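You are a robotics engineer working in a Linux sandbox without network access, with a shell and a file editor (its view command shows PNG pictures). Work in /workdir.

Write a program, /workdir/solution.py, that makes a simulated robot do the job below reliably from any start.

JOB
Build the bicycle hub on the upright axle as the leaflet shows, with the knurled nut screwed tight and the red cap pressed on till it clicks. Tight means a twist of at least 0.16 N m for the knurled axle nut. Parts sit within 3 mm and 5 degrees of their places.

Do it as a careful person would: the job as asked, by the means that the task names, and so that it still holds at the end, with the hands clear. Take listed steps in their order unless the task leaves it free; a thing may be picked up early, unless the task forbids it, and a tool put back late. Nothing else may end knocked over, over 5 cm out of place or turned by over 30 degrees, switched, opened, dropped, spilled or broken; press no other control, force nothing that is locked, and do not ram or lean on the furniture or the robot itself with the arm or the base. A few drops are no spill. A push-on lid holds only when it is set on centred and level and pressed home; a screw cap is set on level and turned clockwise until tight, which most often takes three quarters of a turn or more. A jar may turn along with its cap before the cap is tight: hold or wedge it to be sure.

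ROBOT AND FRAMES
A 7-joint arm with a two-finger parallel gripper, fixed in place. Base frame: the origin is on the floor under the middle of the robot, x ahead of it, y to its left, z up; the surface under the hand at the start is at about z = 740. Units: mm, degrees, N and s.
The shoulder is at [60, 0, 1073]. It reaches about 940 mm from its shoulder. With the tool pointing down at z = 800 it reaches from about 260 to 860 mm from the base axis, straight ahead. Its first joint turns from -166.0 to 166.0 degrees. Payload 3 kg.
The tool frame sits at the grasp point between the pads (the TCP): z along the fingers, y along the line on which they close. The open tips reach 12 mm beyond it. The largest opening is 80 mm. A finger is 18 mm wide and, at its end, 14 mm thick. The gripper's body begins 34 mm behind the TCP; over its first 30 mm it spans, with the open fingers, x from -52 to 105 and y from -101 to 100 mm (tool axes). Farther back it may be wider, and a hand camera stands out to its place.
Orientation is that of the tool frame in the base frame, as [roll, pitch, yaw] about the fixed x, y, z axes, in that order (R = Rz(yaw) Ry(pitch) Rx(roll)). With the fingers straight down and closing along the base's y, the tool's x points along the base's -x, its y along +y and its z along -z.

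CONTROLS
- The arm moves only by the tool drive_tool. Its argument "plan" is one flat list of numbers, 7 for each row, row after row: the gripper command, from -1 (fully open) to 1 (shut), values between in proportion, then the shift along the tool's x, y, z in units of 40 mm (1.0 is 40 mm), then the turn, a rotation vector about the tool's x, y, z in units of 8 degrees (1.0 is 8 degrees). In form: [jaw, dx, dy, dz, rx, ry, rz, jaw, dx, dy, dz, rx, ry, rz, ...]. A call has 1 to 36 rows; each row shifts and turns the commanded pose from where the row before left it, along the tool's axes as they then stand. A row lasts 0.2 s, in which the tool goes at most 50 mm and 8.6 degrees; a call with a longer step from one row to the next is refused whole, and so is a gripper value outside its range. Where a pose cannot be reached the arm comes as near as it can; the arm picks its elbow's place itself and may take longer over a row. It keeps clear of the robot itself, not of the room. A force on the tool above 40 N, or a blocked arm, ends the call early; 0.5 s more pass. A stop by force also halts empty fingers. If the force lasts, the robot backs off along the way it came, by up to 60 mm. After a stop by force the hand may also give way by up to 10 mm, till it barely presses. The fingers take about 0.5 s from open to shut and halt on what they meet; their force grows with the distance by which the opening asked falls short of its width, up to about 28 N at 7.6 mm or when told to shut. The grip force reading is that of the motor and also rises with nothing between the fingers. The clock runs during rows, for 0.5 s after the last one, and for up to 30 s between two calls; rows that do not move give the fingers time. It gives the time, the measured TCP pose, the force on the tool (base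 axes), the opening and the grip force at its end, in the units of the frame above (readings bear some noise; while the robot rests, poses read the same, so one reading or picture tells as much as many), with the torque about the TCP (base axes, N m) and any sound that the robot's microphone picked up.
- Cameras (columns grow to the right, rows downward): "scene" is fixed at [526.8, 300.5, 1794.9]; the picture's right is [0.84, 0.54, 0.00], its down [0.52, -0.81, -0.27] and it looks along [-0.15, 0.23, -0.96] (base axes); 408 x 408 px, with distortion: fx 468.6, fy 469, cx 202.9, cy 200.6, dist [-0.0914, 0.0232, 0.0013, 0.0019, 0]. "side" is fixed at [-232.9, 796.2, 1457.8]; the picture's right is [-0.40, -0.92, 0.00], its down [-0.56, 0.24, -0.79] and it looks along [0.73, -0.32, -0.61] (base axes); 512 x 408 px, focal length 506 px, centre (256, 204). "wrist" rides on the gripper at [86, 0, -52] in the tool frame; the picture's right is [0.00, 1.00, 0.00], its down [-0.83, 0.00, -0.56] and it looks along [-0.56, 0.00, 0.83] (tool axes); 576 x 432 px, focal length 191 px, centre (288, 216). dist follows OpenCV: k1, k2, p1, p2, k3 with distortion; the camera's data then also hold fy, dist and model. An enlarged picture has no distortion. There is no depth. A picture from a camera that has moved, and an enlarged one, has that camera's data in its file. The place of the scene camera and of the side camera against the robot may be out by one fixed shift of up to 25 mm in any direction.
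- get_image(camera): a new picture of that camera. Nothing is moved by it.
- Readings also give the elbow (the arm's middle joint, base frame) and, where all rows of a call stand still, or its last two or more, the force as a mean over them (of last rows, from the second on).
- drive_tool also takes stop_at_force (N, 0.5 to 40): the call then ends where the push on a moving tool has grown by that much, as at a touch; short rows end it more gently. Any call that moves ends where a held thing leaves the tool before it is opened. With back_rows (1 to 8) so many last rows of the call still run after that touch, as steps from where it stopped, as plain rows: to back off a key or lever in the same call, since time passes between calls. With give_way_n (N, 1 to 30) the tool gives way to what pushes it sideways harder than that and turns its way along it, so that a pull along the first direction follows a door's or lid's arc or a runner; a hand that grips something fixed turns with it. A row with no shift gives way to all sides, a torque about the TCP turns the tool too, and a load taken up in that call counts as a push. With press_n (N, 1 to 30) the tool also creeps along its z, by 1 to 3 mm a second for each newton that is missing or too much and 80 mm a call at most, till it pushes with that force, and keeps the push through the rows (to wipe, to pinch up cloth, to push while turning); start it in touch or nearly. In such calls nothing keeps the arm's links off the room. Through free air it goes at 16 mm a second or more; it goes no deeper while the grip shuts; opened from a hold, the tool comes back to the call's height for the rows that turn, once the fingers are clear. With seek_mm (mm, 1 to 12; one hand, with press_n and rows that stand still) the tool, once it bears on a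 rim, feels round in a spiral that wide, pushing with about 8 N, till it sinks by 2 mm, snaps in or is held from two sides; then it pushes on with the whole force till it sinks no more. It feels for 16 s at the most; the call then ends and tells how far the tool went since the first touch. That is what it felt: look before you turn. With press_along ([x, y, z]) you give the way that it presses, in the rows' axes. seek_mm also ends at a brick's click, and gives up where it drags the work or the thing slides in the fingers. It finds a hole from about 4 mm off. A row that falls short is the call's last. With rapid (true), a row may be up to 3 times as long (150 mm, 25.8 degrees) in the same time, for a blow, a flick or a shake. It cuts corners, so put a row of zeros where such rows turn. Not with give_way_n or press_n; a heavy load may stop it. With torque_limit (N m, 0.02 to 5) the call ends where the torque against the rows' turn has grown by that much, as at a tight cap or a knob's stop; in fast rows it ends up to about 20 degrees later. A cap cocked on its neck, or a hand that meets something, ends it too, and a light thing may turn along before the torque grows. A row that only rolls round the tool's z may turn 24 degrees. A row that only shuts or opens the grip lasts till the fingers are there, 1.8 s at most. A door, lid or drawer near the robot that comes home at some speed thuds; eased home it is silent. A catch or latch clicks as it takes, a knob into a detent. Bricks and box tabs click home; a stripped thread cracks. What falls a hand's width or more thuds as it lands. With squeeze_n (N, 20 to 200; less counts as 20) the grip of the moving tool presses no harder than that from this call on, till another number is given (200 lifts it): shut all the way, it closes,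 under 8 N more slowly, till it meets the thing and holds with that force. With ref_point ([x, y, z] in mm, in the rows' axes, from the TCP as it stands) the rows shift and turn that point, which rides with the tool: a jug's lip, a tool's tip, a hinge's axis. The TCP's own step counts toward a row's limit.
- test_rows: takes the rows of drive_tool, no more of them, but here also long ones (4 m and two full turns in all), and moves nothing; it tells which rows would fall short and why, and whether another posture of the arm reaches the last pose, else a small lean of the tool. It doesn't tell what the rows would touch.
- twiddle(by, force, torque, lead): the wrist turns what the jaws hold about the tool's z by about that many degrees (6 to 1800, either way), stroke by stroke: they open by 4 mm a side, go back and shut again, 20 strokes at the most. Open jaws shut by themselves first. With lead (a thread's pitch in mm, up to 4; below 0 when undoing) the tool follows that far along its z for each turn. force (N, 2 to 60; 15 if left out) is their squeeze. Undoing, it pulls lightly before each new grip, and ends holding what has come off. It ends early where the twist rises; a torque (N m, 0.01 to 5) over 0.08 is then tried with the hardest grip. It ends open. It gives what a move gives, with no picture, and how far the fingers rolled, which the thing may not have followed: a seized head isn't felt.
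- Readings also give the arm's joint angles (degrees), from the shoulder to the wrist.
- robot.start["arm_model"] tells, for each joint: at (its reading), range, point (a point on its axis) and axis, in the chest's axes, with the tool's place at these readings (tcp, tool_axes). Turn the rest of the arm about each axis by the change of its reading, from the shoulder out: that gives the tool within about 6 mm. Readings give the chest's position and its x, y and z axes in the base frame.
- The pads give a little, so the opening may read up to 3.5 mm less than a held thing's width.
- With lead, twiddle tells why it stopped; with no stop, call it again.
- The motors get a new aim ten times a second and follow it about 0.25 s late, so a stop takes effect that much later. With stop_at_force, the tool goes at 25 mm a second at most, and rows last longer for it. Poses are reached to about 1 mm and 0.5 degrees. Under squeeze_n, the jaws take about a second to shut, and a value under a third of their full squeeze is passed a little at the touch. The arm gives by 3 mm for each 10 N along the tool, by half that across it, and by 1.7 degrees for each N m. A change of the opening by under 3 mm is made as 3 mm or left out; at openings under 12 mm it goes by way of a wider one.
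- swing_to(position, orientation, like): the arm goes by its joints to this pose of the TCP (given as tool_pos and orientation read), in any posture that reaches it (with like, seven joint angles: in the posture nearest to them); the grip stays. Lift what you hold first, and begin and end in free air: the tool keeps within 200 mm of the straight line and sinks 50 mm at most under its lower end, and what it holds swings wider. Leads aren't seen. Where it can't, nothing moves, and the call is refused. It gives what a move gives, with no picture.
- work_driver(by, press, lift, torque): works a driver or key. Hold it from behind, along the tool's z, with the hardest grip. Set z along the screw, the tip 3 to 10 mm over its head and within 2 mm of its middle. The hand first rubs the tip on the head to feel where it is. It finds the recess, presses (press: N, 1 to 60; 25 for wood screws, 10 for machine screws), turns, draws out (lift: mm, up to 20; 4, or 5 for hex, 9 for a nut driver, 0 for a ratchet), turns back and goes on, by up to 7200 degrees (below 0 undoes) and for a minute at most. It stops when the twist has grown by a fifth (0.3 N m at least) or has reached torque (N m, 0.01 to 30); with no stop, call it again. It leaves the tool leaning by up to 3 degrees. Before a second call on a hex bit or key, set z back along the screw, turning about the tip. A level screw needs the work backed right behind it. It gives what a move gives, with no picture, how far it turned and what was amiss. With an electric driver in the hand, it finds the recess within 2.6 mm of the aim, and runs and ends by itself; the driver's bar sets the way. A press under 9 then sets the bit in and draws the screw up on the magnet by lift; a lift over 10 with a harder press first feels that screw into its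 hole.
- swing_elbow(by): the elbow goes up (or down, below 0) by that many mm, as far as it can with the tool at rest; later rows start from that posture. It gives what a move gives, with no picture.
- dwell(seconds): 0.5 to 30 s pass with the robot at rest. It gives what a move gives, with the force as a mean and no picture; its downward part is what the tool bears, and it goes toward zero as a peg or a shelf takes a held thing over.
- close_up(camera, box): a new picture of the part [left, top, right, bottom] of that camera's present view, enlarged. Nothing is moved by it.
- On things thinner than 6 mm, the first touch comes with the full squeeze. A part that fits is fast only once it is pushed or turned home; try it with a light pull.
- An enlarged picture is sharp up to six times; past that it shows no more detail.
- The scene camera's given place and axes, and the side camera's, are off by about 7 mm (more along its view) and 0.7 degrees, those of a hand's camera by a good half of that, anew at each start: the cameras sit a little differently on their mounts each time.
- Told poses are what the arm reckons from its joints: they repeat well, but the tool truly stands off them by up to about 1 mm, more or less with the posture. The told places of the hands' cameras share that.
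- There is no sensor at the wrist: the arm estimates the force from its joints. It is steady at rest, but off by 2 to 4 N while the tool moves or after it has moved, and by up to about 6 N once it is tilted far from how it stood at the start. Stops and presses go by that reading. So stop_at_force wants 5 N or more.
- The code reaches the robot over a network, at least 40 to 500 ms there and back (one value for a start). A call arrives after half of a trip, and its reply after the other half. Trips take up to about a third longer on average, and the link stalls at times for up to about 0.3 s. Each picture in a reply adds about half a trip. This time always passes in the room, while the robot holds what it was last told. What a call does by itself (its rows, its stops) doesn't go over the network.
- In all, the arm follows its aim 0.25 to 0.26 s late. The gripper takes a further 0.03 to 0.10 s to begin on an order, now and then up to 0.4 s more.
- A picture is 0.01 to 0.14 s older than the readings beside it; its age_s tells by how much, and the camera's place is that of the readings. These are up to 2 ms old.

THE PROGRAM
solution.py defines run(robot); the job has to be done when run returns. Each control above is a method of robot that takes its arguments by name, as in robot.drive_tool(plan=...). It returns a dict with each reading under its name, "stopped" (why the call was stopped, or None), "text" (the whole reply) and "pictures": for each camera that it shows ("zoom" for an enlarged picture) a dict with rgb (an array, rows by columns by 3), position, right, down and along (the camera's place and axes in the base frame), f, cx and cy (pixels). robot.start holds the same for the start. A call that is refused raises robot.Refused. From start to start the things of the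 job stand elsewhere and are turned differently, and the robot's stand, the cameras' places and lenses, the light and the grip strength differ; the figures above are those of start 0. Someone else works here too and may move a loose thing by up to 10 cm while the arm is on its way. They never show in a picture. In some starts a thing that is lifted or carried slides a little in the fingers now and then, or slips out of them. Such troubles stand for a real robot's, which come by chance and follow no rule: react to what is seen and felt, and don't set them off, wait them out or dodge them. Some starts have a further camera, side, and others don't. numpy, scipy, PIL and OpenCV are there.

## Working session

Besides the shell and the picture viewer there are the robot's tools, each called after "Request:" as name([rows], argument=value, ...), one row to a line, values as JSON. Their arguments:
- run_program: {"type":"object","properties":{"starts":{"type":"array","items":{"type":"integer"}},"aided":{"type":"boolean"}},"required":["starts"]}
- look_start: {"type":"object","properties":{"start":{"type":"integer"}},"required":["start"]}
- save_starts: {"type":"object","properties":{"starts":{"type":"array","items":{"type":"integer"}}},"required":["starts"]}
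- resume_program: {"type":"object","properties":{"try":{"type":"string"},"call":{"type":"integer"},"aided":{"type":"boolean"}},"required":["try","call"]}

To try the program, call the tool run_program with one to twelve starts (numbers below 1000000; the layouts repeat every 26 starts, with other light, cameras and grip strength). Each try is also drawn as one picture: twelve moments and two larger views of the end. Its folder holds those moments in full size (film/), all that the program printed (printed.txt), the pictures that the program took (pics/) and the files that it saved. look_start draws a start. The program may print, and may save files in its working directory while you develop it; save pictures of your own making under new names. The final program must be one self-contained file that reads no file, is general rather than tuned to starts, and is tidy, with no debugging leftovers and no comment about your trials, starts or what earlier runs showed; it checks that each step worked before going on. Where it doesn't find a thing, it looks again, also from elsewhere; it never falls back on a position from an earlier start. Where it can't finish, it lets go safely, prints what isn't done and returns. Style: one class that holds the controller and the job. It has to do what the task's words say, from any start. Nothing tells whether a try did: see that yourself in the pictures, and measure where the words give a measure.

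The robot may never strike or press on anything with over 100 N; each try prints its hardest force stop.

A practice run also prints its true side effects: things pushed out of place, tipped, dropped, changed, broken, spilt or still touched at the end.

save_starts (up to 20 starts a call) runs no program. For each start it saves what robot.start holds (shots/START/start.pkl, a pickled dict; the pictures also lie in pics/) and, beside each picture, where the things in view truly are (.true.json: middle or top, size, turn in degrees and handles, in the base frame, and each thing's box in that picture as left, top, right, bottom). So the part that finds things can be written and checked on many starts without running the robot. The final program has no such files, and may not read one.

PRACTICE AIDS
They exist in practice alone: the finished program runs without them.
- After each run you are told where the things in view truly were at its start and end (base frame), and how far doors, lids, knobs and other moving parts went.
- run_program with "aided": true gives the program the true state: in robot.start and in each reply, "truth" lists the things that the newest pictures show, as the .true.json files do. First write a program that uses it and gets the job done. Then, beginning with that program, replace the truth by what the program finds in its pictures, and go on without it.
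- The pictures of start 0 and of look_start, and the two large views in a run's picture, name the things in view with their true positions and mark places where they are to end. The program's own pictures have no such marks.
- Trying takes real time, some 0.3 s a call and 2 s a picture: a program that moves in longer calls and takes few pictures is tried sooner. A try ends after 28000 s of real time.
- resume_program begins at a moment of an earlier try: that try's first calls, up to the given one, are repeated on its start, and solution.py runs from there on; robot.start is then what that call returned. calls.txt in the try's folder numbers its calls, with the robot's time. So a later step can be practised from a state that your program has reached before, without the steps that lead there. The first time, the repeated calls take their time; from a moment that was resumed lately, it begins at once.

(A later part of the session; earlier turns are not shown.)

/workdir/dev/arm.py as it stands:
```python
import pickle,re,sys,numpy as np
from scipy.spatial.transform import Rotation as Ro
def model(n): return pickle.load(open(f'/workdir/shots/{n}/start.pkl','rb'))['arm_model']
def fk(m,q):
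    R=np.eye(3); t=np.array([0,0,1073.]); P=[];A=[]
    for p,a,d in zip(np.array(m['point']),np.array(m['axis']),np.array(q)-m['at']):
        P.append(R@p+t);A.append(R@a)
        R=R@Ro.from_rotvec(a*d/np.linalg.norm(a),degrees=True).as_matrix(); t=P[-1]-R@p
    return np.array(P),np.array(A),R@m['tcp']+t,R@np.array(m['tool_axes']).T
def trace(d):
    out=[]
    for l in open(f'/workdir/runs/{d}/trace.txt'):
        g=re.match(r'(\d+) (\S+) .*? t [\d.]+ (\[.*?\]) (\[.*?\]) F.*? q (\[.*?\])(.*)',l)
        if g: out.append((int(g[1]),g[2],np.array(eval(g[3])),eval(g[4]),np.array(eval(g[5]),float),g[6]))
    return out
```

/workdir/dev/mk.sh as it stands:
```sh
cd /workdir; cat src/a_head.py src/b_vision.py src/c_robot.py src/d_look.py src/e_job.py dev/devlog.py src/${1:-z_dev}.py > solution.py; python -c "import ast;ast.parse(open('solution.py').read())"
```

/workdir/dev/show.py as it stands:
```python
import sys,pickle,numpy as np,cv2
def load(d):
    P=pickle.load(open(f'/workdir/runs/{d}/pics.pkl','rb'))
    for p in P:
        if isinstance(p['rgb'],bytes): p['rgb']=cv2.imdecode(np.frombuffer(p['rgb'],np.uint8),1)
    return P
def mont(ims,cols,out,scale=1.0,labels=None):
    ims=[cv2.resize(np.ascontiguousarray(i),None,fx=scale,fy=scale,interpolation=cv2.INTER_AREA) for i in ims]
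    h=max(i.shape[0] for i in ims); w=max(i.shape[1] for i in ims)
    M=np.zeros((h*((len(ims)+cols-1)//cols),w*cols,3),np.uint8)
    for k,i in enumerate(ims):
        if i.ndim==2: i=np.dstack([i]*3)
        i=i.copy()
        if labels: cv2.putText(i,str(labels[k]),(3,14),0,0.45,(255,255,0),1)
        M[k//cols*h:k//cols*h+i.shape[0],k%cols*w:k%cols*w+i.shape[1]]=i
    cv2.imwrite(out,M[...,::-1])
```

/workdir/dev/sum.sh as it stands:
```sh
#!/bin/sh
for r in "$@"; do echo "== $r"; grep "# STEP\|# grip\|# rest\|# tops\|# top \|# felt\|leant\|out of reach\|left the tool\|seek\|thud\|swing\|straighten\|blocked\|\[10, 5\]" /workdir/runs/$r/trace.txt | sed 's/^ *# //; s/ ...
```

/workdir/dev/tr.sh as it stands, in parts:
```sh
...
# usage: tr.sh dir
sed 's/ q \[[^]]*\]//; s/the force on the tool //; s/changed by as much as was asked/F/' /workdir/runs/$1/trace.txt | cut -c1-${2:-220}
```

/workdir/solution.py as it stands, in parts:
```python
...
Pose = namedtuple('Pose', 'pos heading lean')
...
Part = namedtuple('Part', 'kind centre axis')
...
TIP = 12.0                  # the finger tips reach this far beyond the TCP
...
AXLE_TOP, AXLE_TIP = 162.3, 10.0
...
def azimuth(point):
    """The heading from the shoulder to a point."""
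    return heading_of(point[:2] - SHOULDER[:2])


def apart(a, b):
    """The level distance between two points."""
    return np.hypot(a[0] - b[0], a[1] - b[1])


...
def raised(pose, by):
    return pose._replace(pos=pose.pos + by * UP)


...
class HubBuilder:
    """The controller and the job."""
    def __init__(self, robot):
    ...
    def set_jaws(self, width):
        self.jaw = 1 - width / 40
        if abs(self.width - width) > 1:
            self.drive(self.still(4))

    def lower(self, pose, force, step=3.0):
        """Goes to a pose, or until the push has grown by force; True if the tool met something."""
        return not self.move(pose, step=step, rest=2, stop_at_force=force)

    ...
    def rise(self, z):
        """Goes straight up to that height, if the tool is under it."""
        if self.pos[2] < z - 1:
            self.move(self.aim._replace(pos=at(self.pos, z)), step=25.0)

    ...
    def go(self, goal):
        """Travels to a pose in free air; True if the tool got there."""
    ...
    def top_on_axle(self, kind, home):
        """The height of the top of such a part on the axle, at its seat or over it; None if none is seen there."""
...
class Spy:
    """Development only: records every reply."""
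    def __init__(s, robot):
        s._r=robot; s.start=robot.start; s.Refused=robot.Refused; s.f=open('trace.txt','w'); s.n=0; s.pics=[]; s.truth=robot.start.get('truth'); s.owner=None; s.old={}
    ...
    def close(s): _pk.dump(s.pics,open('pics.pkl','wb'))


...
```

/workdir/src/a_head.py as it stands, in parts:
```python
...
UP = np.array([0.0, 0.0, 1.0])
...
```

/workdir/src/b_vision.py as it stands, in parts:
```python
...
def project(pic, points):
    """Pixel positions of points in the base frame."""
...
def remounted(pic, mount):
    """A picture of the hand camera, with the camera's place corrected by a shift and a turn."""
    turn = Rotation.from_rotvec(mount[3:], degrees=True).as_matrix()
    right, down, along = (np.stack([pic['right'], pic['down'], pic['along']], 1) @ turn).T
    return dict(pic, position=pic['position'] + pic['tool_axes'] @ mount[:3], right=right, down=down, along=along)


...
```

Request:
run_program(starts=[0,16,17,18,19,20])

```text
start 0: the program ran to its end; ended at 698 s after 334 calls; force stops 0; side effects: none; picture: runs/020_start0/film.png
truly, at the start (base frame, mm): axle spacer middle [353.0, 704.0, 746.0], turned 56.0 degrees; sealed bearing middle [581.0, 537.0, 744.0], turned 19.0 degrees; hub shell middle [240.0, 681.0, 776.0], turned 52.0 degrees; sealed bearing middle [782.0, 487.0, 744.0], turned 139.0 degrees; axle spacer middle [499.0, 387.0, 746.0], turned -140.0 degrees; knurled axle nut middle [357.0, 578.0, 746.0], turned -21.0 degrees; axle end cap middle [566.0, 315.0, 747.0], turned -123.0 degrees
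truly, at the end (base frame, mm): axle spacer middle [452.0, 495.0, 781.0], turned 41.0 degrees; sealed bearing middle [452.0, 495.0, 792.0], turned 21.0 degrees; hub shell middle [453.0, 495.0, 825.0], turned 27.0 degrees; sealed bearing middle [453.0, 495.0, 858.0], turned 126.0 degrees; axle spacer middle [453.0, 495.0, 869.0], turned -127.0 degrees; knurled axle nut middle [453.0, 495.0, 882.0], turned -33.0 degrees; axle end cap middle [453.0, 495.0, 900.0], turned -104.0 degrees; leaflet middle [617.0, 748.0, 873.0], turned -56.0 degrees
The hub is built.

start 16: the program ran to its end; ended at 939 s after 432 calls; force stops 0; side effects: none; picture: runs/020_start16/film.png
truly, at the start (base frame, mm): axle spacer middle [672.0, 147.0, 746.0], turned 31.0 degrees; sealed bearing middle [595.0, -22.0, 744.0], turned -124.0 degrees; hub shell middle [656.0, -164.0, 776.0], turned 142.0 degrees; sealed bearing middle [779.0, -241.0, 744.0], turned -42.0 degrees; axle spacer middle [657.0, -246.0, 746.0], turned 96.0 degrees; knurled axle nut middle [846.0, -64.0, 746.0], turned 69.0 degrees; axle end cap middle [795.0, -78.0, 747.0], turned 112.0 degrees
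truly, at the end (base frame, mm): axle spacer middle [720.0, -21.0, 781.0], turned 16.0 degrees; sealed bearing middle [720.0, -21.0, 792.0], turned -129.0 degrees; hub shell middle [720.0, -21.0, 825.0], turned 156.0 degrees; sealed bearing middle [720.0, -20.0, 858.0], turned -37.0 degrees; axle spacer middle [720.0, -20.0, 869.0], turned 118.0 degrees; knurled axle nut middle [720.0, -20.0, 882.0], turned 68.0 degrees; axle end cap middle [720.0, -20.0, 900.0], turned -31.0 degrees; leaflet middle [990.0, -19.0, 873.0], turned -92.0 degrees
The hub is built.

start 17: the program ran to its end; ended at 905 s after 402 calls; force stops 0; side effects: none; picture: runs/020_start17/film.png
truly, at the start (base frame, mm): axle spacer middle [393.0, 550.0, 746.0], turned -171.0 degrees; sealed bearing middle [468.0, 559.0, 744.0], turned -77.0 degrees; hub shell middle [343.0, 605.0, 776.0], turned 130.0 degrees; sealed bearing middle [429.0, 326.0, 744.0], turned -73.0 degrees; axle spacer middle [530.0, 260.0, 746.0], turned -8.0 degrees; knurled axle nut middle [489.0, 311.0, 746.0], turned 49.0 degrees; axle end cap middle [735.0, 298.0, 747.0], turned -102.0 degrees
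truly, at the end (base frame, mm): axle spacer middle [523.0, 425.0, 868.0], turned 172.0 degrees; sealed bearing middle [524.0, 425.0, 858.0], turned -87.0 degrees; hub shell middle [523.0, 425.0, 825.0], turned 108.0 degrees; sealed bearing middle [523.0, 425.0, 792.0], turned -78.0 degrees; axle spacer middle [523.0, 424.0, 781.0], turned 6.0 degrees; knurled axle nut middle [523.0, 424.0, 882.0], turned 55.0 degrees; axle end cap middle [523.0, 424.0, 900.0], turned -110.0 degrees; leaflet middle [651.0, 675.0, 873.0], turned -29.0 degrees
The hub is built.

start 18: the program ran to its end; ended at 630 s after 302 calls; force stops 0; side effects: none; picture: runs/020_start18/film.png
truly, at the start (base frame, mm): axle spacer middle [656.0, 31.0, 746.0], turned 93.0 degrees; sealed bearing middle [643.0, 317.0, 744.0], turned 112.0 degrees; hub shell middle [609.0, 221.0, 776.0], turned 41.0 degrees; sealed bearing middle [527.0, -76.0, 744.0], turned -63.0 degrees; axle spacer middle [539.0, -168.0, 746.0], turned 106.0 degrees; knurled axle nut middle [448.0, 19.0, 746.0], turned 122.0 degrees; axle end cap middle [698.0, -166.0, 747.0], turned -45.0 degrees
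truly, at the end (base frame, mm): axle spacer middle [570.0, 30.0, 781.0], turned 89.0 degrees; sealed bearing middle [570.0, 30.0, 858.0], turned 87.0 degrees; hub shell middle [570.0, 30.0, 825.0], turned 21.0 degrees; sealed bearing middle [570.0, 30.0, 792.0], turned -40.0 degrees; axle spacer middle [570.0, 30.0, 869.0], turned 128.0 degrees; knurled axle nut middle [570.0, 30.0, 882.0], turned 123.0 degrees; axle end cap middle [570.0, 30.0, 900.0], turned -28.0 degrees
The hub is built.

start 19: the program ran to its end; ended at 598 s after 288 calls; force stops 0; side effects: none; picture: runs/020_start19/film.png
truly, at the start (base frame, mm): axle spacer middle [586.0, -133.0, 746.0], turned -83.0 degrees; sealed bearing middle [743.0, 169.0, 744.0], turned 173.0 degrees; hub shell middle [521.0, 292.0, 776.0], turned 36.0 degrees; sealed bearing middle [581.0, -304.0, 744.0], turned 27.0 degrees; axle spacer middle [739.0, 100.0, 746.0], turned -43.0 degrees; knurled axle nut middle [518.0, -194.0, 746.0], turned 40.0 degrees; axle end cap middle [638.0, -80.0, 747.0], turned 17.0 degrees
truly, at the end (base frame, mm): axle spacer middle [620.0, 30.0, 869.0], turned -66.0 degrees; sealed bearing middle [620.0, 30.0, 792.0], turned 155.0 degrees; hub shell middle [620.0, 30.0, 825.0], turned 7.0 degrees; sealed bearing middle [620.0, 30.0, 858.0], turned 61.0 degrees; axle spacer middle [620.0, 30.0, 781.0], turned -50.0 degrees; knurled axle nut middle [620.0, 30.0, 882.0], turned 64.0 degrees; axle end cap middle [620.0, 30.0, 900.0], turned 29.0 degrees; leaflet middle [902.0, 56.0, 873.0], turned -88.0 degrees
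The hub is built.

start 20: the program ran to its end; ended at 679 s after 321 calls; force stops 0; side effects: none; picture: runs/020_start20/film.png
truly, at the start (base frame, mm): axle spacer middle [481.0, 513.0, 746.0], turned -152.0 degrees; sealed bearing middle [306.0, 758.0, 744.0], turned -138.0 degrees; hub shell middle [428.0, 679.0, 776.0], turned 158.0 degrees; sealed bearing middle [317.0, 696.0, 744.0], turned -30.0 degrees; axle spacer middle [510.0, 448.0, 746.0], turned 70.0 degrees; knurled axle nut middle [257.0, 664.0, 746.0], turned -111.0 degrees; axle end cap middle [275.0, 561.0, 747.0], turned 150.0 degrees
truly, at the end (base frame, mm): axle spacer middle [382.0, 566.0, 781.0], turned -142.0 degrees; sealed bearing middle [382.0, 566.0, 858.0], turned -105.0 degrees; hub shell middle [382.0, 566.0, 825.0], turned 154.0 degrees; sealed bearing middle [382.0, 566.0, 792.0], turned -33.0 degrees; axle spacer middle [382.0, 566.0, 869.0], turned 86.0 degrees; knurled axle nut middle [382.0, 566.0, 882.0], turned -123.0 degrees; axle end cap middle [382.0, 566.0, 900.0], turned 142.0 degrees
The hub is built.
```

```bash
cd /workdir && sh dev/sum.sh 020_start0 020_start16 020_start17 020_start18 020_start19 020_start20 | cut -c1-620
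```

```text
== 020_start0
felt 0.0|felt 0.1|top 739.8 740.0|
  spacer|grip spacer [498 388 747]  38 0 None|grip spacer [352 704 747]  -8 0 None|tops spacer 48 [[0.5, 46.3], [1.2, 45.9], [4.0, 46.9]]|
  bearing|grip bearing [580 538 744]  0 0 None|tops bearing 56 [[0.2, 55.2], [0.2, 55.3], [9.8, 172.9]]|
  shell|grip shell [239 680 776]  0 0 None|rest shell 121.7 121 |tops shell 121 [[0.5, 119.7], [0.6, 119.6], [31.9, 170.7]]|
  bearing|grip bearing [781 488 744]  -150 -36 -36|180 straighten<survey<fetch 0 [[374.2, 417.0, 1109.7], [180.0, 0.2, -134.8], [np.float64(53.0), -10, 0, 120, 0, 65, np.float64(7.8)]]  |grip bearing [177 618 744]  0 0 None|rest bearing 122.7 122 |tops bearing 122 [[0.1, 122.9], [0.1, 122.8], [8.4, 172.4]]|
  spacer|grip spacer [533 339 747]  -38 0 None|rest spacer 135.6 135 |tops spacer 135 [[0.2, 135.6], [0.2, 135.4], [0.3, 135.5]]|
  nut|grip nut [356 578 746]  22 0 None|rest nut 147.7 148 |tops nut 148 [[0.1, 146.7], [0.2, 146.8], [10.8, 174.4]]|
  cap|grip cap [566 316 748]  0 0 None|rest cap 167.0 167.5 snap|tops cap 167.5 [[1.5, 167.7], [1.5, 167.8], [27.3, 219.4]]|tops cap 167.5 [[0.2, 167.2], [0.2, 167.0]]|
== 020_start16
felt 0.0|felt 0.0|top 740.0 739.4|
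  spacer|grip spacer [686  30 758] [0.9 0.1 0  ] 8 18 18|grip spacer [671 147 746]  0 0 None|56 set_jaws<let_go<thread_on 4   ['heard: thud']|tops spacer 48 [[0.5, 46.7], [0.6, 46.3], [2.0, 46.6]]|
  bearing|grip bearing [595 -21 743]  0 0 None|tops bearing 56 [[0.0, 56.8], [0.0, 56.7], [28.1, 96.7]]|
  shell|grip shell [ 656 -163  775]  0 0 None|rest shell 121.4 121 |tops shell 121 [[0.4, 119.9], [0.4, 120.0], [48.0, 190.0]]|
  bearing|grip bearing [ 779 -240  743]  0 0 None|161 go<thread_on 12  stopped in row 8: the held thing left the tool ['heard: thud']|tops bearing 122 [[22.1, 96.2], [22.1, 96.1], [33.7, 174.2]]|tops bearing 122 [[35.0, 191.1], [41.4, 22.4], [41.4, 22.4]]|tops bearing 122 [[20.1, 114.2], [20.1, 114.1], [30.4, 172.7]]|grip bearing [ 743 -129  743]  -38 0 None|rest bearing 122.7 122 |tops bearing 122 [[0.2, 122.8], [0.2, 122.8], [22.0, 95.1]]|
  spacer|grip spacer [ 657 -246  746]  0 0 None|rest spacer 135.6 135 |tops spacer 135 [[0.2, 135.5], [0.2, 135.4], [0.2, 135.5]]|
  nut|grip nut [846 -63 745]  15 0 None|grip nut [ 866 -131  745]  8 8 8|grip nut [ 611 -241  745]  0 0 None|rest nut 148.1 148 |tops nut 148 [[0.1, 147.1], [0.1, 147.2], [31.1, 175.1]]|
  cap|grip cap [795 -78 747]  7 -8 -8|343 go<set_down<fetch 16  stopped in row 10: the held thing left the tool ['heard: thud']|grip cap [ 678 -316  747] [-0 -0 -1] 0 22 -48|grip cap [ 612 -239  749] [-0.9  0.3  0  ] 1 22 -48|grip cap [ 611 -239  747]  0 0 None|rest cap 166.9 167.5 snap|tops cap 167.5 [[0.3, 166.8], [0.3, 166.9], [28.4, 176.4]]|
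== 020_start17
felt -0.1|felt 0.0|top 740.5 740.9|
  spacer|grip spacer [530 260 747]  0 0 None|tops spacer 48 [[0.3, 47.4], [0.6, 46.0], [2.1, 46.6]]|
  bearing|grip bearing [428 327 745]  0 0 None|tops bearing 56 [[0.2, 57.7], [0.2, 57.6], [14.0, 176.6]]|
  shell|grip shell [343 605 777]  0 0 None|rest shell 121.8 121 |tops shell 121 [[1.0, 121.6], [1.0, 121.4], [35.2, 172.2]]|
  bearing|grip bearing [468 559 745]  0 0 None|rest bearing 130.0 122 |tops bearing 122 [[0.3, 130.1], [0.4, 130.1], [10.1, 177.8]]|rest bearing 129.7 122 |tops bearing 122 [[0.3, 130.0], [0.3, 130.0], [9.8, 178.2]]|rest bearing 129.6 122 |tops bearing 122 [[0.2, 130.1], [0.3, 130.1], [10.0, 177.8]]|rest bearing 129.4 122 |tops bearing 122 [[0.3, 130.1], [0.3, 130.1], [9.8, 178.4]]|rest bearing 129.5 122 |tops bearing 122 [[0.3, 129.7], [0.3, 129.7], [9.8, 178.4]]|rest bearing 129.3 122 |tops bearing 122 [[0.2, 129.6], [0.2, 129.6], [9.6, 178.3]]|rest bearing 122.5 122 |tops bearing 122 [[0.2, 122.6], [0.2, 122.5
  spacer|grip spacer [393 550 747]  0 0 None|rest spacer 135.7 135 |tops spacer 135 [[0.2, 135.3], [0.2, 135.3], [0.2, 135.3]]|
  nut|grip nut [488 311 747]  0 0 None|rest nut 148.2 148 |tops nut 148 [[0.2, 147.1], [0.2, 147.0], [11.8, 180.7]]|
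  cap|grip cap [735 297 748]  0 0 None|356 go<thread_on 13  stopped in row 5: the held thing left the tool |tops cap 167.5 [[10.5, 184.1], [10.5, 184.1]]|tops cap 167.5 []|tops cap 167.5 [[27.7, 168.4], [27.7, 168.8]]|grip cap [738 296 748]  0 0 None|rest cap 167.3 167.5 snap|tops cap 167.5 [[0.4, 167.4], [0.4, 167.6], [10.3, 183.9]]|
== 020_start18
felt -0.1|felt -0.2|top 740.2 739.9|
  spacer|grip spacer [654  33 749] [ 0.7 -0.6  0  ] 137 22 -48|grip spacer [655  31 746]  -30 0 None|63 set_jaws<let_go<thread_on 4   ['heard: thud']|tops spacer 48 [[0.4, 48.1], [0.6, 46.3], [1.8, 46.8]]|
  bearing|69 straighten<survey 0 [[460.1, 29.4, 1110.5], [179.8, -0.3, -179.9], [np.float64(4.2), -10, 0, 120, 0, 65, np.float64(4.1)]]  |grip bearing [528 -76 744]  -52 0 None|tops bearing 56 [[0.0, 55.7], [0.0, 55.8], [18.7, 173.5]]|
  shell|grip shell [608 221 776]  0 0 None|rest shell 121.3 121 |tops shell 121 [[0.2, 120.0], [0.2, 120.1], [37.5, 175.5]]|
  bearing|grip bearing [643 317 744]  0 0 None|rest bearing 122.1 122 |tops bearing 122 [[0.2, 122.9], [0.2, 122.9], [13.7, 176.3]]|
  spacer|grip spacer [ 539 -167  746]  0 0 None|rest spacer 135.5 135 |tops spacer 135 [[0.3, 135.5], [0.3, 135.6], [0.4, 135.3]]|
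  nut|grip nut [449  20 746]  0 0 None|rest nut 147.6 148 |tops nut 148 [[0.1, 147.1], [0.1, 147.0], [14.4, 180.3]]|
  cap|grip cap [ 699 -166  747]  0 0 None|rest cap 167.2 167.5 snap|tops cap 167.5 [[0.2, 167.7], [0.2, 167.8], [6.3, 121.5]]|
== 020_start19
felt 0.4|felt -0.1|top 740.3 740.0|
  spacer|grip spacer [739 101 747]  0 0 None|tops spacer 48 [[0.7, 46.9], [0.7, 46.3], [2.2, 46.7]]|
  bearing|grip bearing [743 169 744]  0 0 None|tops bearing 56 [[0.4, 55.6], [0.5, 55.7], [29.4, 177.1]]|
  shell|grip shell [520 291 776]  0 0 None|rest shell 121.3 121 |tops shell 121 [[0.4, 119.3], [0.4, 119.4], [41.4, 183.6]]|
  bearing|grip bearing [ 582 -305  744]  0 0 None|rest bearing 122.1 122 |tops bearing 122 [[0.1, 122.5], [0.1, 122.5], [23.4, 176.7]]|
  spacer|grip spacer [ 587 -133  747]  0 0 None|rest spacer 135.1 135 |tops spacer 135 [[0.1, 134.7], [0.1, 134.7], [0.2, 134.8]]|
  nut|grip nut [ 519 -194  746]  0 0 None|rest nut 148.1 148 |tops nut 148 [[0.5, 146.7], [0.5, 146.6], [21.2, 180.5]]|
  cap|grip cap [640 -81 748]  -38 0 None|rest cap 167.2 167.5 snap|tops cap 167.5 [[0.3, 166.9], [0.3, 166.9], [19.8, 181.2]]|
== 020_start20
felt -0.3|felt 0.2|top 739.9 739.5|
  spacer|grip spacer [480 513 746]  45 0 None|tops spacer 48 [[0.3, 48.0], [0.4, 46.8], [1.9, 46.8]]|
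  bearing|grip bearing [317 696 744]  -30 0 None|tops bearing 56 [[0.1, 56.5], [0.1, 56.4], [11.3, 170.0]]|
  shell|grip shell [427 678 776]  -15 0 None|grip shell [360 737 776]  0 0 None|rest shell 121.4 121 |tops shell 121 [[0.3, 120.9], [0.3, 120.9], [33.3, 166.5]]|
  bearing|grip bearing [306 759 744]  0 4 4|grip bearing [502 290 744]  0 0 None|rest bearing 122.3 122 |tops bearing 122 [[0.1, 122.4], [0.1, 122.4], [7.4, 175.4]]|
  spacer|grip spacer [510 448 746]  0 0 None|rest spacer 135.4 135 |tops spacer 135 [[0.1, 134.8], [0.1, 135.0], [0.2, 135.0]]|
  nut|grip nut [257 664 746]  0 0 None|rest nut 148.1 148 |tops nut 148 [[0.2, 147.2], [0.2, 147.1], [10.8, 174.2]]|
  cap|grip cap [275 561 747]  -38 0 None|299 thread_on 2 [10, 5] stopped in row 2: it sank and bears again, or is held from two sides ['the tool went since the first touch: [-0.1, -0.4, -6.7]|rest cap 167.5 167.5 snap|tops cap 167.5 [[1.6, 169.0], [1.6, 169.0]]|tops cap 167.5 [[0.3, 167.2], [0.3, 167.3]]|
```

```bash
cd /workdir && grep -n "rest bearing" runs/020_start17/trace.txt; awk '/# STEP bearing/{c++} c==2' runs/020_start17/trace.txt | grep -v "close_up\|# seen\|test_rows" | sed 's/ q \[[^]]*\]//; s/the force on the tool //; s/changed by as much as was asked/F/; s/<push_down<drive_home//' | sed -n '8,62p' | cut -c1-150
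```

```text
241:    # rest bearing 130.0000000000001 122 
254:    # rest bearing 129.70000000000005 122 
268:    # rest bearing 129.60000000000014 122 
282:    # rest bearing 129.4000000000001 122 
296:    # rest bearing 129.5000000000001 122 
310:    # rest bearing 129.30000000000007 122 
325:    # rest bearing 122.50000000000011 122 
167 lower<take<fetch 16 [8] t 311.9 [468.8, 559.8, 766.2] [180, 0, -126] F [1, -1, 0] w 44.8  
168 lower<take<fetch 9 [8] t 314.6 [468.8, 559.5, 754.0] [180, 0, -126] F [2, -1, 2] w 44.8  
169 set_jaws<take<fetch 4  t 316.4 [468.8, 559.5, 754.2] [180, 0, -126] F [2, -1, 2] w 27.0  
170 go<thread_on 11  t 319.6 [522.3, 424.5, 940.9] [180, 0, -138] F [1, -1, 0] w 27.0  
171 thread_on 3  t 321.0 [522.8, 425.1, 924.3] [-180, 0, -138] F [-1, -1, 1] w 27.0  
172 lower<thread_on 12 [6] t 324.2 [522.8, 425.4, 910.9] [-180, 0, -138] F [0, 0, 0] w 27.0  
173 lower<thread_on 13 [12] t 327.2 [522.9, 425.3, 898.8] [-180, 0, -138] F [-1, -1, 2] w 27.0 stopped in row 11: F 
174 set_jaws<let_go<thread_on 4  t 329.1 [522.9, 425.3, 898.8] [-180, 0, -138] F [-1, 0, 2] w 42.9  
175 rise<drive_home 3  t 330.5 [523.4, 424.6, 947.8] [180, 0, -138] F [-1, -1, 1] w 42.9  
176 go 4  t 332.2 [523.3, 424.7, 944.8] [180, 0, -138] F [1, 0, 1] w 42.9  
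177 set_jaws 4  t 334.1 [522.9, 425.1, 944.8] [-180, 0, -138] F [1, -2, 2] w 16.9  
178 push_down<drive_home 3  t 335.6 [523.0, 425.3, 924.9] [-180, 0, -138] F [1, 0, 2] w 16.9  
179 lower 15 [6] t 337.9 [522.4, 425.0, 904.8] [-180, 0, -138] F [0, -2, 1] w 16.9 stopped in row 7: F 
180 lower 7 [38.0] t 340.2 [522.6, 424.9, 903.9] [180, 0, -138] F [-3, -6, 13] w 16.7  
181 lower 7 [25.299999999999997] t 342.4 [522.9, 424.7, 901.7] [180, 0, -138] F [-7, -9, 23] w 16.7  
182 lower 5 [15.3] t 344.3 [522.8, 424.8, 895.5] [180, 0, -138] F [-6, -6, 22] w 16.7  
183 lower 6 [17.099999999999998] t 346.4 [522.8, 424.9, 888.9] [180, 0, -138] F [-6, -8, 22] w 16.7  
184 lower 5 [16.2] t 348.2 [523.1, 424.7, 884.2] [180, 0, -138] F [-6, -6, 23] w 16.7  
185 lower 5 [15.5] t 350.1 [523.0, 424.9, 882.7] [180, 0, -138] F [-10, -10, 31] w 16.7  
186 lower 3 [7.899999999999999] t 351.6 [523.0, 424.9, 882.6] [-180, 0, -138] F [-11, -10, 33] w 16.7  
187 rise 5  t 353.5 [523.6, 424.6, 944.9] [180, 0, -138] F [0, 1, 0] w 16.9  
    # rest bearing 130.0000000000001 122 
188 rise 2  t 354.7 [523.5, 424.6, 948.8] [180, 0, -138] F [1, 1, 0] w 16.9  
189 set_jaws<top_on_axle 4  t 356.8 [523.4, 424.8, 948.7] [-180, 0, -138] F [0, -1, 0] w 79.8  
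190 go<top_on_axle 5  t 358.7 [480.3, 382.5, 955.5] [-180, 0, -135] F [0, -1, 1] w 79.8  
    # tops bearing 122 [[0.36, 130.16], [0.4, 130.16], [10.13, 177.8]]
192 go 5  t 361.1 [523.3, 424.5, 944.6] [-180, 0, -135] F [0, 0, 0] w 79.8  
193 set_jaws 4  t 363.2 [523.2, 424.5, 944.8] [-180, 0, -135] F [0, 0, 0] w 17.3  
194 push_down<drive_home 3  t 364.6 [523.3, 425.1, 924.7] [180, 0, -135] F [1, -2, 0] w 17.3  
195 lower 15 [6] t 368.1 [523.6, 425.1, 882.6] [180, 0, -135] F [1, 0, 1] w 17.3 stopped in row 13: F 
196 lower 7 [38.0] t 370.4 [523.6, 425.2, 882.5] [-180, 0, -135] F [-4, -5, 18] w 17.3  
197 lower 6 [21.0] t 372.4 [523.6, 425.2, 882.3] [-180, 0, -135] F [-10, -10, 33] w 17.3  
198 rise 5  t 374.3 [523.3, 425.1, 944.6] [180, 0, -135] F [-1, -1, 1] w 17.3  
    # rest bearing 129.70000000000005 122 
199 rise 2  t 375.6 [524.0, 425.6, 948.3] [-180, 0, -135] F [-1, 0, 0] w 17.3  
200 set_jaws<top_on_axle 4  t 377.7 [524.0, 425.6, 948.3] [-180, 0, -135] F [-1, 0, 0] w 80.0  
201 go<top_on_axle 5  t 379.6 [480.1, 382.5, 955.9] [-180, 0, -135] F [0, 0, -1] w 80.0  
    # tops bearing 122 [[0.34, 130.0], [0.34, 130.01], [9.87, 178.24]]
203 go 5  t 382.1 [523.1, 425.0, 944.6] [-180, 0, -135] F [0, -1, 0] w 80.0  
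204 set_jaws 4  t 384.1 [522.9, 425.0, 944.5] [-180, 0, -135] F [0, -1, 0] w 17.1  
205 push_down<drive_home 3  t 385.6 [523.1, 424.9, 925.0] [-180, 0, -135] F [2, 1, 1] w 17.1  
206 lower 15 [6] t 389.1 [523.2, 425.1, 882.4] [-180, 0, -135] F [-1, 0, 2] w 17.1 stopped in row 13: F 
207 lower 6 [38.0] t 391.2 [523.2, 424.9, 882.3] [180, 0, -135] F [-5, -4, 13] w 17.1  
208 lower 6 [27.1] t 393.2 [523.1, 424.9, 882.3] [-180, 0, -135] F [-10, -9, 29] w 17.1  
209 lower 4 [11.399999999999999] t 394.9 [523.1, 424.9, 882.2] [-180, 1, -135] F [-11, -12, 35] w 17.1  
210 rise 5  t 396.8 [522.4, 424.5, 945.3] [180, 0, -135] F [0, -1, 0] w 17.1  
    # rest bearing 129.60000000000014 122 
211 rise 2  t 398.1 [522.2, 424.6, 948.2] [-180, 0, -135] F [2, 0, 0] w 17.1  
212 set_jaws<top_on_axle 4  t 400.2 [522.1, 424.6, 948.1] [-180, 0, -135] F [2, 0, 0] w 80.0  
213 go<top_on_axle 5  t 402.1 [480.1, 381.5, 956.1] [-180, 0, -135] F [0, 1, 2] w 80.0  
    # tops bearing 122 [[0.29, 130.14], [0.3, 130.12], [10.05, 177.87]]
215 go 5  t 404.5 [523.2, 425.0, 944.3] [-180, 0, -135] F [2, -1, 0] w 80.0  
216 set_jaws 4  t 406.7 [523.2, 424.9, 944.4] [-180, 0, -135] F [2, -1, 0] w 16.9  
217 push_down<drive_home 3  t 408.1 [523.0, 424.8, 925.9] [-180, 0, -135] F [1, 0, 0] w 16.9  
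218 lower 15 [6] t 411.6 [523.6, 425.3, 882.4] [180, 0, -135] F [1, 0, 1] w 16.9 stopped in row 13: F 
```

```bash
cd /workdir && python - <<'E'
exec(open('/workdir/dev/off.py').read())
ims=[]
P=[p for p in load('020_start17') if 'top_on' in p['who'] and len(p['fitted']) in (2,3)]
for p in P:
    pic=remounted(p,p['mount']); ax=p['state']['axle']
    uv=project(pic,ax+118*UP).astype(int)
    ims.append(p['rgb'][max(uv[1]-100,0):uv[1]+100,uv[0]-100:uv[0]+100])
mont(ims,4,'dev/a.png',1.4)
E
```

```text
(no output)
```

View /workdir/dev/a.png

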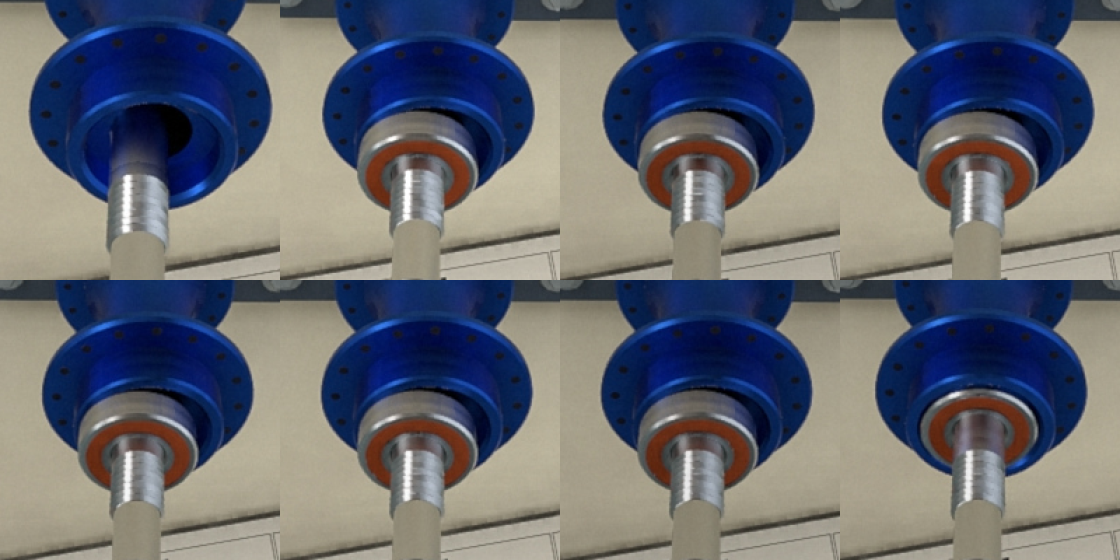

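```bash
cd /workdir && awk '/# STEP bearing/{c++} c==1' runs/020_start17/trace.txt | grep -v "close_up\|# seen\|test_rows" | sed 's/ q \[[^]]*\]//; s/the force on the tool //; s/changed by as much as was asked/F/; s/<push_down<[a-z_]*//' | tail -n 48 | cut -c1-130; sed -n '150,156p' runs/020_start17/calls.txt | cut -c1-150; cat src/x_exp.py | head -20
```

```text
99 lower 7 [21.9] t 189.1 [524.2, 422.0, 851.2] [-179, 55, -76] F [3, 2, 25] w 17.7  
100 lower 6 [18.799999999999997] t 191.2 [524.0, 420.2, 843.6] [-179, 55, -77] F [4, 0, 21] w 17.9  
101 lower 7 [23.1] t 193.6 [524.3, 420.0, 836.1] [-179, 55, -77] F [2, 2, 22] w 17.7  
102 lower 7 [21.799999999999997] t 195.8 [525.1, 418.5, 828.1] [-179, 55, -77] F [2, -3, 23] w 17.7  
103 lower 7 [21.1] t 198.1 [523.9, 421.2, 820.3] [-179, 55, -77] F [5, 3, 22] w 18.1  
104 lower 7 [22.0] t 200.4 [522.7, 422.6, 811.4] [-180, 56, -77] F [2, 2, 19] w 16.5  
105 rise 7  t 202.6 [520.5, 422.2, 947.2] [180, 55, -78] F [0, -2, 2] w 16.5  
106 rise 2  t 203.9 [520.7, 422.1, 948.1] [-180, 55, -77] F [0, -1, 2] w 16.5  
107 set_jaws<top_on_axle 4  t 206.0 [520.7, 422.2, 948.1] [-180, 55, -77] F [0, -1, 2] w 79.6  
108 go<top_on_axle 20  t 211.0 [481.4, 382.2, 956.2] [-180, 0, -135] F [0, -1, 0] w 79.6  
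    # tops bearing 56 [[0.27, 57.72], [0.29, 57.69], [14.03, 176.64]]
    # STEP shell
110 go<survey 8  t 214.0 [444.9, 347.4, 1111.3] [180, 0, -135] F [1, 0, 0] w 79.6  
    # grip shell [343. 605. 777.] [0. 0. 1.] 0 0 None
118 set_jaws<fetch 4  t 220.7 [445.0, 347.5, 1111.2] [180, 0, -135] F [1, 0, -1] w 53.8  
119 go<fetch 13  t 224.2 [344.6, 605.4, 864.9] [-180, 0, -115] F [0, -1, 1] w 53.8  
120 snap<inspect<fetch get_image 
123 take<fetch 2  t 227.4 [343.6, 604.2, 860.3] [-180, 0, -115] F [2, 0, 2] w 53.8  
124 lower<take<fetch 9 [8] t 230.1 [344.0, 604.2, 828.0] [180, 0, -115] F [0, -1, 1] w 53.8  
125 lower<take<fetch 9 [8] t 232.8 [343.7, 604.5, 815.6] [180, 0, -115] F [0, -1, 0] w 53.8  
126 set_jaws<take<fetch 4  t 234.7 [343.8, 604.5, 815.7] [180, 0, -115] F [0, -1, 1] w 35.3  
127 go<thread_on 13  t 238.3 [524.6, 425.7, 1002.2] [-180, 0, -137] F [0, 0, -1] w 35.3  
128 thread_on 3  t 239.7 [524.0, 425.3, 985.6] [180, 0, -137] F [2, 0, -1] w 35.3  
129 lower<thread_on 12 [6] t 243.1 [522.8, 425.2, 971.3] [-180, 0, -137] F [0, 0, 2] w 35.3  
130 lower<thread_on 36 [7] t 251.2 [523.0, 424.8, 899.6] [-180, 0, -137] F [0, 1, 2] w 35.3  
131 lower<thread_on 16 [7] t 255.3 [522.6, 424.6, 871.6] [-180, 0, -137] F [0, -2, 0] w 35.3  
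132 set_jaws<let_go<thread_on 4  t 257.2 [522.6, 424.6, 871.7] [-180, 0, -137] F [0, -2, 1] w 51.3  
133 rise<drive_home 5  t 259.1 [522.6, 424.4, 947.3] [-180, 0, -137] F [1, 0, 0] w 51.3  
134 go 4  t 260.8 [523.1, 424.9, 944.6] [-180, 0, -137] F [0, -1, 2] w 51.3  
135 set_jaws 4  t 262.7 [523.1, 424.9, 944.6] [180, 0, -137] F [-1, -1, 1] w 24.3  
136 push_down<drive_home 3  t 264.2 [523.1, 424.8, 925.2] [180, 0, -137] F [1, -1, 0] w 24.3  
137 lower 15 [6] t 268.0 [523.8, 424.8, 875.9] [-180, 0, -137] F [0, 0, 2] w 24.3 stopped in row 15: F 
138 lower 4 [38.0] t 269.9 [524.1, 424.9, 875.8] [-180, 0, -138] F [0, 0, 5] w 24.3  
139 lower 4 [34.8] t 271.5 [524.6, 425.0, 875.6] [-180, 0, -138] F [2, -1, 7] w 24.5  
140 lower 4 [32.1] t 273.2 [524.2, 424.6, 875.4] [-180, 0, -138] F [2, -2, 11] w 24.5  
141 lower 4 [28.6] t 274.9 [524.4, 424.8, 875.3] [-180, 0, -138] F [1, -2, 16] w 24.5  
142 lower 4 [24.0] t 276.6 [524.6, 425.2, 874.9] [-179, 0, -138] F [1, -2, 18] w 24.9  
143 lower 4 [21.1] t 278.3 [524.1, 425.2, 874.8] [-179, 0, -138] F [2, -3, 21] w 25.1  
144 lower 4 [18.6] t 279.9 [524.1, 425.0, 874.6] [-179, 0, -138] F [2, -5, 24] w 25.1  
145 lower 4 [15.7] t 281.6 [524.2, 425.0, 874.6] [-179, 1, -138] F [1, -5, 28] w 25.1  
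146 lower 4 [11.8] t 283.2 [524.1, 424.6, 874.5] [-179, 1, -138] F [2, -6, 31] w 25.1  
147 lower 3 [8.7] t 284.7 [524.0, 424.6, 874.4] [-179, 1, -138] F [3, -7, 34] w 25.1  
148 rise 5  t 286.6 [523.8, 425.0, 944.3] [180, 0, -137] F [1, 0, 0] w 24.3  
    # rest shell 121.80000000000007 121 
149 rise 2  t 287.9 [523.6, 425.1, 948.4] [180, 0, -137] F [0, -2, 0] w 24.3  
150 set_jaws<top_on_axle 4  t 289.9 [523.6, 425.1, 948.3] [180, 0, -137] F [0, -1, 0] w 80.0  
151 go<top_on_axle 5  t 291.8 [480.8, 382.2, 956.1] [-180, 0, -135] F [1, -2, 0] w 80.0  
    # tops shell 121 [[1.02, 121.62], [1.03, 121.46], [35.25, 172.21]]
150 289.9 s drive_tool
151 291.8 s drive_tool
152 292.2 s close_up
153 294.9 s drive_tool
154 295.2 s close_up
155 295.8 s close_up
156 296.3 s close_up

def run(robot):
    spy = Spy(robot); spy.owner = b = HubBuilder.__new__(HubBuilder)
    spy.start = robot.dwell(seconds=0.5)
    b.fitted=[]; b.loose=[]
    try:
        b.__init__(spy); job(b, spy)
    finally: spy.close()
def job(b, spy):
    b.jaw = 1-42/40
    A=np.array([570.3,79.8,888.5])
    b.move(Pose(A,b.aim.heading,0)); b.move(Pose(A,60,0)); b.move(Pose(A,60,0))
    def stroke(tag):
        out=[]
        for k in range(8):
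            b.drive([[b.jaw,0,0,0,0,0,0.25]]*2+b.still(2)); out.append((round(b.reply['orientation'][2],1),b.reply['moment'][2]))
        spy.say(tag,out); b.rebase()
    stroke('free')
    b.set_jaws(0); spy.say(b.reply['moment'],b.reply['grasp_force']); stroke('grip')
    b.set_jaws(42); spy.say(b.reply['moment']); stroke('free')
```

```bash
cd /workdir && cat > src/z_exp.py <<'E'

def restore(robot, run, n):
    spy = Spy(robot); spy.owner = b = HubBuilder.__new__(HubBuilder)
    spy.start = dict(robot.dwell(seconds=0.5), arm_model=_pk.load(open(f'/workdir/shots/{int(run.split("start")[1])%26}/start.pkl','rb'))['arm_model'])
    b.fitted=[]; b.loose=[]
    b.__init__(spy)
    p=[p for p in _pk.load(open(f'/workdir/runs/{run}/pics.pkl','rb')) if p['n']<=n][-1]
    b.mount=p['mount']
    for k,v in p['state'].items(): setattr(b,k,v)
    b.tip=b.axle.copy(); b.loose=[Part(*x) for x in p['loose']]; b.fitted=[Part(*x) for x in p['fitted']]
    b.jaw=1-b.width/40
    return spy,b
E
cat > /tmp/job.py <<'E'
def run(robot):
    spy,b=restore(robot,'020_start17',152); b.tip[2]=740.5
    def show(tag):
        b.rise(b.axle[2]+AXLE_TOP+45); b.top_on_axle('shell',121)
        print(tag,[(t['name'],t['centre'],t['tilt']) for t in spy.truth if apart(t['centre'],b.axle)<9 and t['size'][0]<60])
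    try:
        show('before')
        for turn in (0,90):
            pose=Pose(b.tip+(113+TIP)*UP,azimuth(b.axle)+turn,0.0)
            b.set_jaws(56); b.go(raised(pose,50)); b.lower(pose,8,step=5.0)
            b.set_jaws(0); print('w',b.width,b.reply['contact_force'],(b.pos-b.tip).round(1)); b.set_jaws(56); show(turn)
    finally: spy.close()
E
cat src/z_exp.py /tmp/job.py > src/z_e1.py; cp solution.py /tmp/solution_good.py; sh dev/mk.sh z_e1
```

```text
(no output)
```

Request:
resume_program(try="020_start17", call=152, aided=true)

```text
start 17: the program ran to its end; ended at 336 s after 22 calls; force stops 0; side effects: none; picture: runs/021_start17/film.png
truly, at the start (base frame, mm): axle spacer middle [393.0, 550.0, 746.0], turned -171.0 degrees; sealed bearing middle [468.0, 559.0, 744.0], turned -77.0 degrees; hub shell middle [343.0, 605.0, 776.0], turned 130.0 degrees; sealed bearing middle [429.0, 326.0, 744.0], turned -73.0 degrees; axle spacer middle [530.0, 260.0, 746.0], turned -8.0 degrees; knurled axle nut middle [489.0, 311.0, 746.0], turned 49.0 degrees; axle end cap middle [735.0, 298.0, 747.0], turned -102.0 degrees
truly, at the end (base frame, mm): axle spacer middle [393.0, 550.0, 746.0], turned -171.0 degrees; sealed bearing middle [468.0, 559.0, 744.0], turned -77.0 degrees; hub shell middle [523.0, 426.0, 825.0], turned 107.0 degrees; sealed bearing middle [523.0, 425.0, 792.0], turned -78.0 degrees; axle spacer middle [523.0, 425.0, 781.0], turned 6.0 degrees; knurled axle nut middle [489.0, 311.0, 746.0], turned 49.0 degrees; axle end cap middle [735.0, 298.0, 747.0], turned -102.0 degrees; leaflet middle [651.0, 675.0, 873.0], turned -29.0 degrees
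before [('hub shell', [522.0, 426.0, 825.0], 2), ('sealed bearing', [523.0, 425.0, 792.0], 2), ('axle spacer', [523.0, 425.0, 781.0], 0)]
w 35.0 [-0.4, -0.2, 6.7] [  0.2   0.9 128. ]
0 [('hub shell', [523.0, 426.0, 825.0], 1), ('sealed bearing', [523.0, 425.0, 792.0], 1), ('axle spacer', [523.0, 425.0, 781.0], 0)]
w 35.0 [0.3, 0.0, 2.4] [1.000e-01 2.000e-01 1.283e+02]
90 [('hub shell', [523.0, 426.0, 825.0], 1), ('sealed bearing', [523.0, 425.0, 792.0], 1), ('axle spacer', [523.0, 425.0, 781.0], 0)]
```

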